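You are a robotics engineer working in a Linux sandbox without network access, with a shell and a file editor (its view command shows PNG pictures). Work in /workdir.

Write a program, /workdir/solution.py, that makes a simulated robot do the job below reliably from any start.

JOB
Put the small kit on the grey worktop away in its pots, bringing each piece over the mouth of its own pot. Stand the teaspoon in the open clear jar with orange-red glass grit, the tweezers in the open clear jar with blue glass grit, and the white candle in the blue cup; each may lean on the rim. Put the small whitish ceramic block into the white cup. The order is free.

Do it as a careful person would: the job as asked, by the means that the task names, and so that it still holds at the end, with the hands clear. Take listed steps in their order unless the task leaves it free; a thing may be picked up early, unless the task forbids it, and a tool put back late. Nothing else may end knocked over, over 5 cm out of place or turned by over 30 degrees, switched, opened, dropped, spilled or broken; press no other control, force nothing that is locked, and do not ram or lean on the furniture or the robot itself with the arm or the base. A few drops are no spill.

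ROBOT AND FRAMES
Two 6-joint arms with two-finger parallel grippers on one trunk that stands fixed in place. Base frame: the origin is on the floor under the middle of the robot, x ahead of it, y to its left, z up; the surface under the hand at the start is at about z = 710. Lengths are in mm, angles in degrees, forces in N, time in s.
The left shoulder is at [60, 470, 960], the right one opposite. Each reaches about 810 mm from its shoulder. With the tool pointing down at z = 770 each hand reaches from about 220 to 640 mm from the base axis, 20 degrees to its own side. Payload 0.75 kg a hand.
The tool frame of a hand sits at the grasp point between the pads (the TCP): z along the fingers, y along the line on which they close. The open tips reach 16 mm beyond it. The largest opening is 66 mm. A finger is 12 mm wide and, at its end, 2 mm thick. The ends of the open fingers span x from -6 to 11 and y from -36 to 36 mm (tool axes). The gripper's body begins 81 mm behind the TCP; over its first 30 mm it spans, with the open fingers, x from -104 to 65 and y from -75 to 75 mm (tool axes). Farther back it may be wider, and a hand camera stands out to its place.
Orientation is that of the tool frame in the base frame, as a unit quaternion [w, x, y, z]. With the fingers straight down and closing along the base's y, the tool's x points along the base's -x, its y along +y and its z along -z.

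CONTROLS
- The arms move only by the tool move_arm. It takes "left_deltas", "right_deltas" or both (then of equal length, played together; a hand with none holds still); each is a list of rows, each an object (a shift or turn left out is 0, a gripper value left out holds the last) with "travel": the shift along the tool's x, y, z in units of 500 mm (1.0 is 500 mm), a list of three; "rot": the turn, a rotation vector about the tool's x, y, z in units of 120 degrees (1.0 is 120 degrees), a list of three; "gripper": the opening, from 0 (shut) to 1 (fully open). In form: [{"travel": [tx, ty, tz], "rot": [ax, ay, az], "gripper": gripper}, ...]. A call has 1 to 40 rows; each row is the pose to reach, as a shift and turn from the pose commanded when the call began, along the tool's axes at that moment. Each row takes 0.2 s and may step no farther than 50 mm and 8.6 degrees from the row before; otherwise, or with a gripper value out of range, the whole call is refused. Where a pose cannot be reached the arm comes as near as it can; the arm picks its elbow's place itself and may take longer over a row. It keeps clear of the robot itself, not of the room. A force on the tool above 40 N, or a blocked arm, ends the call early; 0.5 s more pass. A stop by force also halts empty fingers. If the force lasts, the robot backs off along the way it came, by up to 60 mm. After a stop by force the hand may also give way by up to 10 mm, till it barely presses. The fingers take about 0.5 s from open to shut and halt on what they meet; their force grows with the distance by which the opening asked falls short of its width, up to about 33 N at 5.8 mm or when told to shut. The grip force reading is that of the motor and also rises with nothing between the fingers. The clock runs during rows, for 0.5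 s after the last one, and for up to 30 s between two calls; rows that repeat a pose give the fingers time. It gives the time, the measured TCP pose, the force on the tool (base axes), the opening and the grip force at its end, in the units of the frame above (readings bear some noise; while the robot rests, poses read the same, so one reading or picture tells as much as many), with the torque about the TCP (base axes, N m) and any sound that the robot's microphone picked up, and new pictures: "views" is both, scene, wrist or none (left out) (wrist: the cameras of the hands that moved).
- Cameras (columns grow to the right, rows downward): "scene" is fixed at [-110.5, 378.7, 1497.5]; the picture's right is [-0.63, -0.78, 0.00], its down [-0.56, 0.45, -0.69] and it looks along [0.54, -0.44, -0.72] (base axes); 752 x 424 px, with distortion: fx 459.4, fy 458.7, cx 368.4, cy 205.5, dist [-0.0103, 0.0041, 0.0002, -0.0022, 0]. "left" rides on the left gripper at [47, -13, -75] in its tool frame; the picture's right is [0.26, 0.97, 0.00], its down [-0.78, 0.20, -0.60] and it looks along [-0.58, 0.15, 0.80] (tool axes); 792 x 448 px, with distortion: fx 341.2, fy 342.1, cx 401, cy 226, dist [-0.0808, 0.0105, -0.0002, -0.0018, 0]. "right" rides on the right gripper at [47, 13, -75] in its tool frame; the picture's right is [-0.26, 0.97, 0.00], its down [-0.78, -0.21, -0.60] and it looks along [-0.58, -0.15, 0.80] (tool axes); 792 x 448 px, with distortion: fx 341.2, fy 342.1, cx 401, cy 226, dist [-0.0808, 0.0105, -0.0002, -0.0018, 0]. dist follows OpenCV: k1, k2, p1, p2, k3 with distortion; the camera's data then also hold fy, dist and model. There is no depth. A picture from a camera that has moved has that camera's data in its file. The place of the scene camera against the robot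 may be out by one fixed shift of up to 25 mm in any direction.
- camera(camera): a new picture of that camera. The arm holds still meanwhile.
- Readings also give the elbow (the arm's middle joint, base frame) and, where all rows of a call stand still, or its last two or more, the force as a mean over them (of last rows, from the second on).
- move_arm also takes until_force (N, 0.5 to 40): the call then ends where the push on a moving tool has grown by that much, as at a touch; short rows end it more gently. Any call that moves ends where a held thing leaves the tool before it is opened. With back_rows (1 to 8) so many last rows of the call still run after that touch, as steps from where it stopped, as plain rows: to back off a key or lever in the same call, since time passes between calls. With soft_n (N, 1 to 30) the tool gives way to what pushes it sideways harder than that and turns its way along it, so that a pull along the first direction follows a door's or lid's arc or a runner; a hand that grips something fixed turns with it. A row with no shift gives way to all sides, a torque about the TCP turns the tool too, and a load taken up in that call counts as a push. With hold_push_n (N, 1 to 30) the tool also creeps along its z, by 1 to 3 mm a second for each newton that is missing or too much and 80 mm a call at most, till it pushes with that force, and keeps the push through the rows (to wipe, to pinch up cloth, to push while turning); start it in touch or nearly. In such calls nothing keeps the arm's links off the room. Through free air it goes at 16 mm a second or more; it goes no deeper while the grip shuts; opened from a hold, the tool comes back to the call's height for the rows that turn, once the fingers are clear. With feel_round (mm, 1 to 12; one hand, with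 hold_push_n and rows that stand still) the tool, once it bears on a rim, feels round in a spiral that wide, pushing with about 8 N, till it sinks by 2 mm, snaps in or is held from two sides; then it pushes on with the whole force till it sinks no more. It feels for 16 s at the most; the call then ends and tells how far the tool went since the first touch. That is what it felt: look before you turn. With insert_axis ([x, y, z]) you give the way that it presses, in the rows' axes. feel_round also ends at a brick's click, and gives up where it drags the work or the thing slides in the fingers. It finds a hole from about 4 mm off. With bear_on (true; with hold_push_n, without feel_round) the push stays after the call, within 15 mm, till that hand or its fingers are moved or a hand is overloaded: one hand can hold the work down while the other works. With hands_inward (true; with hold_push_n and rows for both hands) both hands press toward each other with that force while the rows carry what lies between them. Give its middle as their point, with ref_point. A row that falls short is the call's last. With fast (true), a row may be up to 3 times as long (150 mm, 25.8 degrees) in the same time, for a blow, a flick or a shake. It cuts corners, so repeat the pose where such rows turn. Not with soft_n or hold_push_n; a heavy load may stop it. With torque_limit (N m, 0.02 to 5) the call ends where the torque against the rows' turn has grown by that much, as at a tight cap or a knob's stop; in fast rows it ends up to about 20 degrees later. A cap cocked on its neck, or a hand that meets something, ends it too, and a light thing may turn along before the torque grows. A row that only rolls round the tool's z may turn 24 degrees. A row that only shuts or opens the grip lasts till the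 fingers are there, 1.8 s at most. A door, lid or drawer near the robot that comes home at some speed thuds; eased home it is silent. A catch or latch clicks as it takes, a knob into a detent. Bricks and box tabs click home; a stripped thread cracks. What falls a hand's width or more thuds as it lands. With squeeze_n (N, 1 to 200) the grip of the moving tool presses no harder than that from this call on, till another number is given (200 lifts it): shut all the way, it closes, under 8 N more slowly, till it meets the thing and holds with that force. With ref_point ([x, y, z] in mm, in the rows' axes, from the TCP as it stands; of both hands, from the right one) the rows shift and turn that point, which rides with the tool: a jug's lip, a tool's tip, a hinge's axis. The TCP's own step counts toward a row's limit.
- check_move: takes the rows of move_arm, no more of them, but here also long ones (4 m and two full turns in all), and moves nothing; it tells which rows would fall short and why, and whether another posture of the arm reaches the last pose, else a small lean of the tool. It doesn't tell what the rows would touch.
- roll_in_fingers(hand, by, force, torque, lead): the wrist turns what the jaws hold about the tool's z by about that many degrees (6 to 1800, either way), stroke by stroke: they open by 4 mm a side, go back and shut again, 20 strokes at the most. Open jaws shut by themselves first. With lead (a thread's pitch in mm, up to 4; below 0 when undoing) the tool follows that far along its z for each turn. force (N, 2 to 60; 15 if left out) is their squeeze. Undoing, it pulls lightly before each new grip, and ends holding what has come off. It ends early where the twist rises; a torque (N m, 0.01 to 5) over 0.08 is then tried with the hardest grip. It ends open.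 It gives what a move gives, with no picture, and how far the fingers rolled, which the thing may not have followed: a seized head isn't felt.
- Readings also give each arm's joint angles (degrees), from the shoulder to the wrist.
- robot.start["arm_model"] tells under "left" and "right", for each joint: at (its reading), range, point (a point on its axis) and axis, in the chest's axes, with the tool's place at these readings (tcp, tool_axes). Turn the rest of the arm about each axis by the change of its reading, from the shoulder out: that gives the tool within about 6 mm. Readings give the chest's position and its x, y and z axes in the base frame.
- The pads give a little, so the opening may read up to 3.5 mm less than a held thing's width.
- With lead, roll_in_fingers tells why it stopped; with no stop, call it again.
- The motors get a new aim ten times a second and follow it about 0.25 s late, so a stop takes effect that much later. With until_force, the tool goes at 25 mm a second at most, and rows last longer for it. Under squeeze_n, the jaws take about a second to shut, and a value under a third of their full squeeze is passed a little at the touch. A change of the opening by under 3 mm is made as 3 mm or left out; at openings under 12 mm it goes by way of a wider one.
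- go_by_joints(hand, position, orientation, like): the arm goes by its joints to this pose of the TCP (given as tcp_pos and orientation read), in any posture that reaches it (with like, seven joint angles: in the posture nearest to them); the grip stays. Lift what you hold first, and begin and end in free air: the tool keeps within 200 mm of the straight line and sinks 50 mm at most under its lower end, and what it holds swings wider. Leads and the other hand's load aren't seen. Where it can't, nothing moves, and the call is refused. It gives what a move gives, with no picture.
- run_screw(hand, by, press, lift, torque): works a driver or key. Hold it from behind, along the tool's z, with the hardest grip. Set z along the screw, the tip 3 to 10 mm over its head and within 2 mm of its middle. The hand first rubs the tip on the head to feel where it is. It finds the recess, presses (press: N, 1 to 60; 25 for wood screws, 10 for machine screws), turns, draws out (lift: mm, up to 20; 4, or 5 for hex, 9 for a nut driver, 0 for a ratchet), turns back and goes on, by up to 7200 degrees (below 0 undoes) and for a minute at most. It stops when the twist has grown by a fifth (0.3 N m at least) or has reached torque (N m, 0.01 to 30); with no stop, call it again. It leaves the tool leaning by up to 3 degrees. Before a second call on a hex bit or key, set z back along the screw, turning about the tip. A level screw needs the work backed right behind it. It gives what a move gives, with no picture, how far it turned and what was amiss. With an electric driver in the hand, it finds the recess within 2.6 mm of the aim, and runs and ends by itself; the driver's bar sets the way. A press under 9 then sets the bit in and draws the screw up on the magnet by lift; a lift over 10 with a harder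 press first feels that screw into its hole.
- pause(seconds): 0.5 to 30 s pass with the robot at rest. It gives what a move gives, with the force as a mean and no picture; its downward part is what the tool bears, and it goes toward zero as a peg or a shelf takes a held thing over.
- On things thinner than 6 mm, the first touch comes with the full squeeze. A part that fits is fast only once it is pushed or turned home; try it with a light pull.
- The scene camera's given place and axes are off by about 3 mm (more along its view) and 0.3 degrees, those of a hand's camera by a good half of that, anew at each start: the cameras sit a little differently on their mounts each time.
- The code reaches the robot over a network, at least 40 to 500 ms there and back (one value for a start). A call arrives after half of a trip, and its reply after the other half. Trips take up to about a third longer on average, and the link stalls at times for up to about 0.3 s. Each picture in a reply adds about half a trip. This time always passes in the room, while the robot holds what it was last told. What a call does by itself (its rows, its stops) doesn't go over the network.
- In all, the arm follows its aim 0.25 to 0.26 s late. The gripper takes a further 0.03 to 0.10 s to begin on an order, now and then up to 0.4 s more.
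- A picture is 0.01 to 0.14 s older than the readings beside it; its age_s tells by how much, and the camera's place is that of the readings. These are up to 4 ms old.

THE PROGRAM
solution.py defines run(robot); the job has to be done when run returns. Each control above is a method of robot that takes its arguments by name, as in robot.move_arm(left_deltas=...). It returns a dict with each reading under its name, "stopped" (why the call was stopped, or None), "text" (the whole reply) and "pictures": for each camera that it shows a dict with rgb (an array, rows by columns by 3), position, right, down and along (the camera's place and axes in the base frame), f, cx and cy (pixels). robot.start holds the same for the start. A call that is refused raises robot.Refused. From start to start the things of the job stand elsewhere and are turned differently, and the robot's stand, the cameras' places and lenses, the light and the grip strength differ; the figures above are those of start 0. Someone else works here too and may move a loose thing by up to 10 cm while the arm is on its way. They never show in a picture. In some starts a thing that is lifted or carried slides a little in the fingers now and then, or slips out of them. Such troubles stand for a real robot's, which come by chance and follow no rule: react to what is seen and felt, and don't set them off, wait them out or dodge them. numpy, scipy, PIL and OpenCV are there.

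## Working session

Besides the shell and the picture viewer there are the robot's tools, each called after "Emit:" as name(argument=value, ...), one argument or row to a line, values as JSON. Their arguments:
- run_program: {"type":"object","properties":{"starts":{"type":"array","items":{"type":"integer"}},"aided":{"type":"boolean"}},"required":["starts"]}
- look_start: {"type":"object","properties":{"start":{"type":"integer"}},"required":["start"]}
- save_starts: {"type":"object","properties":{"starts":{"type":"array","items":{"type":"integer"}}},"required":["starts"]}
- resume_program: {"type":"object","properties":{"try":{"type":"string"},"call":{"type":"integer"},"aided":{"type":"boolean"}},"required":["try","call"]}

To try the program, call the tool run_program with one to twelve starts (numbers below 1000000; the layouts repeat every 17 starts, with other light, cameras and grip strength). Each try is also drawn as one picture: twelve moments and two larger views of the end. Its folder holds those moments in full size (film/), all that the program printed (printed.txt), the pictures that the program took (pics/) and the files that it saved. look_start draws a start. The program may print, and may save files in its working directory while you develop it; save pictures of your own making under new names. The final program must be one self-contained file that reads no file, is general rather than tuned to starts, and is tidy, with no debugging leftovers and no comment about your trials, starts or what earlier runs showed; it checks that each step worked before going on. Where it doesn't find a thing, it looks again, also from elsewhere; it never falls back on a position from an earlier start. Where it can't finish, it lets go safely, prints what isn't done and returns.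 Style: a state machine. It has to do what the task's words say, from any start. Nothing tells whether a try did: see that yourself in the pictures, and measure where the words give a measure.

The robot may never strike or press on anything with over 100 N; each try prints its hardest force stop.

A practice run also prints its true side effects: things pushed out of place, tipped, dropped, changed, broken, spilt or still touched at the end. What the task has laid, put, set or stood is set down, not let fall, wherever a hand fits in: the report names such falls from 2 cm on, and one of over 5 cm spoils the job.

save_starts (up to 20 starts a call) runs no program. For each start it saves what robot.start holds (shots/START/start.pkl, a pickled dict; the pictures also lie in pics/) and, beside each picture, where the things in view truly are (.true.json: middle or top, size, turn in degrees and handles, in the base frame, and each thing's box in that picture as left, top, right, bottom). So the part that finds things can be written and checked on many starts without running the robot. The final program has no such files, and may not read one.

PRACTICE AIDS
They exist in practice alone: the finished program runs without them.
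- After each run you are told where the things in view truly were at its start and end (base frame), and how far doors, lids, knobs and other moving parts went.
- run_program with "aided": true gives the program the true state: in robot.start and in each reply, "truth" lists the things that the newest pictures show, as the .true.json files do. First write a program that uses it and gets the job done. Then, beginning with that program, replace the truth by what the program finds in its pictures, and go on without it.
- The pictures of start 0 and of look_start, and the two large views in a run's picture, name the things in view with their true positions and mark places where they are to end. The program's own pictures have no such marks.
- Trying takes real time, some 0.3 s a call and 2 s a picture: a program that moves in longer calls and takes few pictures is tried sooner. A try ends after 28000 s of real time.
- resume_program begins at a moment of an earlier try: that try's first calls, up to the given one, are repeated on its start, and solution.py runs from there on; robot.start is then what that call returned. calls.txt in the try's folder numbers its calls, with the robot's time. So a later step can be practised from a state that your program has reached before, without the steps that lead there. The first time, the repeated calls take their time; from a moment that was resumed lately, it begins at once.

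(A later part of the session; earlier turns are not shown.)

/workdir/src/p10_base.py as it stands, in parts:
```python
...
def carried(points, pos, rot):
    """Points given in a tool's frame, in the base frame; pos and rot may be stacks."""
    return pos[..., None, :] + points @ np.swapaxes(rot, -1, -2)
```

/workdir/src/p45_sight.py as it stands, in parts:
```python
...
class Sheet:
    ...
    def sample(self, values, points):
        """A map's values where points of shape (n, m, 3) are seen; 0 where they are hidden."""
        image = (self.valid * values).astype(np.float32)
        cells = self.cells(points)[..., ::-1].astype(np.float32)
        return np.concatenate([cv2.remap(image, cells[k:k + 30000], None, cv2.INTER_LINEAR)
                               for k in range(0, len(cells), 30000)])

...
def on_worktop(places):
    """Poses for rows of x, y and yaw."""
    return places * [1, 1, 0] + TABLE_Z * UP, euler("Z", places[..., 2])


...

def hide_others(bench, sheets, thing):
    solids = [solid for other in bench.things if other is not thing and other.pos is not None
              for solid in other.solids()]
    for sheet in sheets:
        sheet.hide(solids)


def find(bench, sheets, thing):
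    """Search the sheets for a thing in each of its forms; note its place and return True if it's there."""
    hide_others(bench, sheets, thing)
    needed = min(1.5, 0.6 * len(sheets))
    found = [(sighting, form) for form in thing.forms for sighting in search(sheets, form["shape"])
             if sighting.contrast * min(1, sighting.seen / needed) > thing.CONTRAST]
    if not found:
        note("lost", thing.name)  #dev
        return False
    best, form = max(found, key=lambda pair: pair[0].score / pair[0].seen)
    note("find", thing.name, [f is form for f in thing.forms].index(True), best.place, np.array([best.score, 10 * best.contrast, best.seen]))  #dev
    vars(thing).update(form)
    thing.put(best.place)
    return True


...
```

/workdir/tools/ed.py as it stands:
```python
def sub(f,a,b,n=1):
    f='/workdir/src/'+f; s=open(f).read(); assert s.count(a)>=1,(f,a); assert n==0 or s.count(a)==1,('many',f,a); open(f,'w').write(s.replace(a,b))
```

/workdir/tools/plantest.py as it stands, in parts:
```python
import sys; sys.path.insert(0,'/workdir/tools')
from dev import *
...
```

View /workdir/view/a.png

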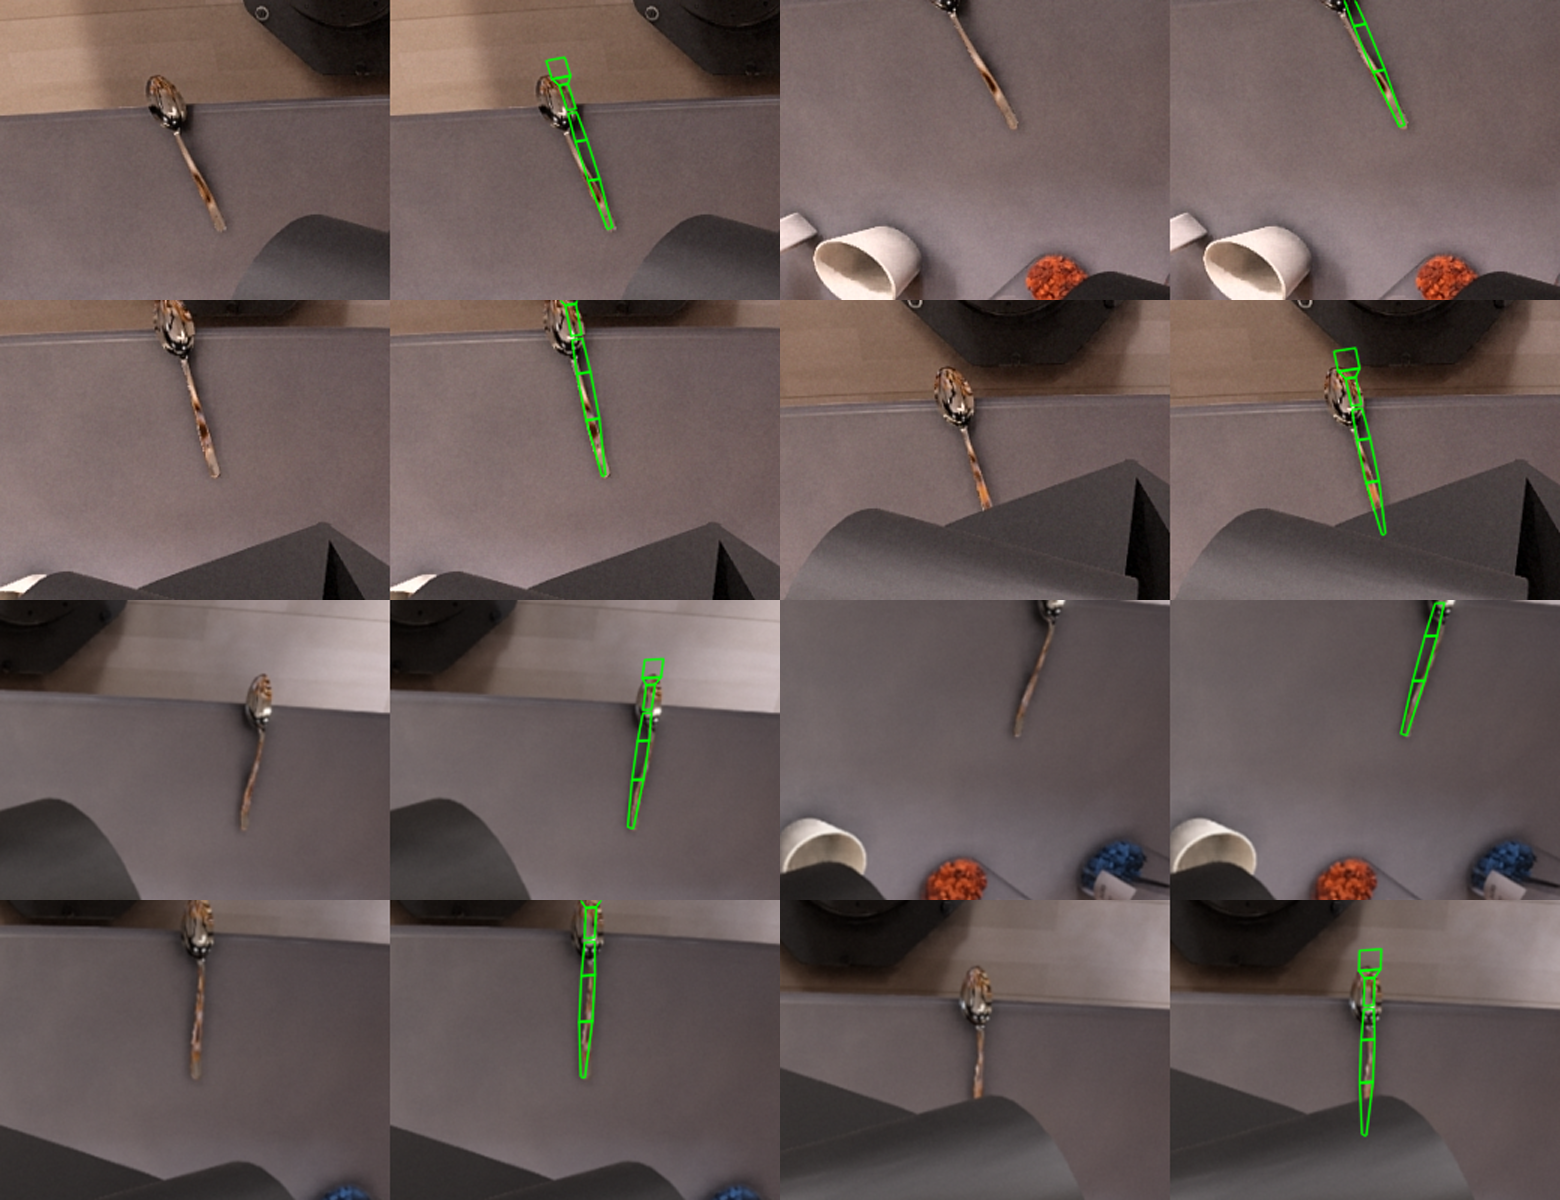

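```bash
cd /workdir && cat /tmp/ft2.txt | tail -3 | cut -c1-250; cat tools/ed.py; python3 - <<'E'
import sys; sys.path.insert(0,'/workdir/tools')
from ed import sub
sub('p45_sight.py','''def hide_others(bench, sheets, thing):''','''def least_seen(sheets, shape, place):
    """How many times the sheets show the part of the shape, by cue, that they show least."""
    parts = [np.concatenate([inner for cue, inner, _ in shape.samples if cue == name])
             for name in {sample[0] for sample in shape.samples}]
    return min(sum(sheet.sample(1, carried(part, *on_worktop(place))[None]).mean() for sheet in sheets)
               for part in parts)


def hide_others(bench, sheets, thing):''')
sub('p45_sight.py','''             if sighting.contrast * min(1, sighting.seen / needed) > thing.CONTRAST]''','''             if sighting.contrast * min(1, least_seen(sheets, form["shape"], sighting.place) / needed) > thing.CONTRAST]''')
E
export OMP_NUM_THREADS=1; (timeout 500 python3 tools/findtest.py 011_start3 013_start3 011_start4 011_start5 > /tmp/ft1.txt 2>&1 &) ; timeout 500 python3 tools/plantest.py 7 8 10 11 12 13 15 16 | cut -c1-330; sleep 100; cut -c1-250 /tmp/ft1.txt
```

```text
009_start0 98 -red grit 6/0 c7.2 | blue grit 5/0 c9.8 | blue cup 6/0 c8.8 | white cup 4/0 c9.5 | candle 4/0 c9.2 | block 4/2 c8.9 | tweezers 4/1 c8.7 | teaspoon 3/1 c8.7 35
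009_start0 148 -red grit 5/0 c7.2 | blue grit 5/0 c9.8 | blue cup 6/0 c8.8 | white cup 5/0 c9.5 | candle 5/0 c9.1 | block 4/1 c9.0 | tweezers 4/1 c8.7 | teaspoon 3/1 c8.7 35
009_start1 98 -red grit 3/0 c9.0 | blue grit 2/0 c9.5 | blue cup 1/0 c9.5 | white cup 4/0 c8.7 | candle 2/0 c9.1 | block 2/-6 c9.6 !!!! | tweezers 1/1 c8.8 | teaspoon 4/2 c8.0 36
def sub(f,a,b,n=1):
    f='/workdir/src/'+f; s=open(f).read(); assert s.count(a)>=1,(f,a); assert n==0 or s.count(a)==1,('many',f,a); open(f,'w').write(s.replace(a,b))
7 twee l[ 0 150 10 0 0 33] 17 w877 11211 | teas r[ 0 70 -16 0 0 28] 20 SHIFT->[ 295 -105] 90 11 | teas r[ 0 125 20 0 0 28] 17 w1118 11211 | bloc r[ 0 48 0 0 1 46] 24 w71 11111 | cand l[ 0 30 0 0 1 38] 22 SHIFT->[295 280] 90 12 | cand l[ 0 85 25 0 1 38] 22 w39 11311 8.5
8 twee l[ 0 124 20 0 0 28] 15 w1304 11211 | teas r[ 0 70 -24 0 0 28] 20 SHIFT->[345 -70] 300 11 | teas r[ 0 125 25 0 1 28] 17 w213 11211 | bloc r[ 0 48 16 0 0 46] 20 w258 11111 | cand l[ 0 65 0 0 1 38] 24 SHIFT->[310 315] 90 11 | cand l[ 0 85 25 0 0 38] 22 w241 21411 9.9
10 twee l[ 0 150 15 0 0 33] 18 w1318 11211 | teas l[ 0 55 0 0 1 28] 19 SHIFT->[275 35] 90 12 | teas r[ 0 125 25 0 1 28] 18 w207 11411 | bloc r[ 0 48 0 0 0 46] 24 w568 11111 | cand l[ 0 65 0 0 1 38] 24 SHIFT->[310 315] 90 11 | cand l[ 0 100 25 0 0 38] 22 w81 11211 8.7
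11 twee l[ 0 150 15 0 1 33] 13 w835 11411 | teas r[ 0 125 25 0 1 28] 18 w842 11211 | bloc r[ 1 48 -8 0 1 46] 20 w459 11111 | cand l[ 0 85 25 12 1 38] 18 w335 11211 6.0
12 twee l[ 0 150 15 0 0 33] 19 w1457 11211 | teas r[ 0 125 25 0 0 28] 17 w510 11211 | bloc r[ 0 48 -8 0 1 46] 19 w196 11111 | cand l[ 0 85 25 12 1 38] 20 w369 11211 5.8
13 twee l[ 1 128 20 0 1 28] 15 w753 11211 | teas r[ 0 125 25 0 0 28] 18 w1150 11211 | bloc r[ 0 48 8 0 0 46] 20 w809 11111 | cand l[ 0 85 25 12 1 38] 18 w157 11211 6.7
15 twee l[ 0 55 0 0 0 22] 16 SHIFT->[380 420] 150 12 | twee l[ 0 150 10 0 0 33] 16 w672 11411 | teas l[ 0 70 16 0 1 28] 20 SHIFT->[380 35] 30 11 | teas r[ 0 125 25 0 1 28] 18 w243 11211 | bloc r[ 0 48 0 0 1 46] 22 w153 11111 | cand l[ 0 65 0 -10 1 38] 20 SHIFT->[310 385] 270 11 | cand l[ 0 85 25 0 1 38] 22 w514 11211 10.7
16 twee l[ 0 42 0 0 0 30] 21 SHIFT->[275 245] 270 11 | twee l[ 0 124 20 0 0 28] 15 w1112 11211 | teas l[ 0 70 0 10 1 28] 18 SHIFT->[310 140] 90 12 | teas r[ 0 125 25 0 1 28] 18 w193 11311 | bloc r[ 1 48 -16 0 1 46] 15 w269 12111 | cand l[ 0 65 0 0 1 38] 24 SHIFT->[310 385] 270 11 | cand l[ 0 85 25 0 0 38] 22 w241 11531 12.2
011_start3 98 -red grit 2/0 c9.1 | blue grit 4/0 c8.4 | blue cup 2/0 c9.0 | white cup 3/0 c7.7 | candle 3/0 c9.4 | block 4/0 c9.4 | tweezers 2/0 c8.6 | teaspoon 4/1 c7.7 40
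011_start3 185 -red grit 2/0 c9.1 | blue grit 4/0 c8.4 | blue cup 3/0 c8.8 | white cup 2/0 c7.7 | candle 3/0 c9.4 | block 5/2 c9.5 | tweezers absent c0.0 s0.0 | teaspoon 3/-2 c7.7 40
013_start3 98 -red grit 2/0 c9.2 | blue grit 4/0 c8.5 | blue cup 2/0 c9.0 | white cup 5/0 c7.5 | candle 2/0 c9.3 | block 4/0 c9.2 | tweezers 1/1 c8.5 | teaspoon 2/1 c8.0 38
013_start3 141 -red grit 2/0 c9.1 | blue grit 4/0 c8.5 | blue cup 2/0 c8.9 | white cup 3/0 c7.8 | candle 2/0 c9.2 | block 4/1 c9.0 | tweezers 1/0 c8.8 | teaspoon 3/1 c7.9 36
```

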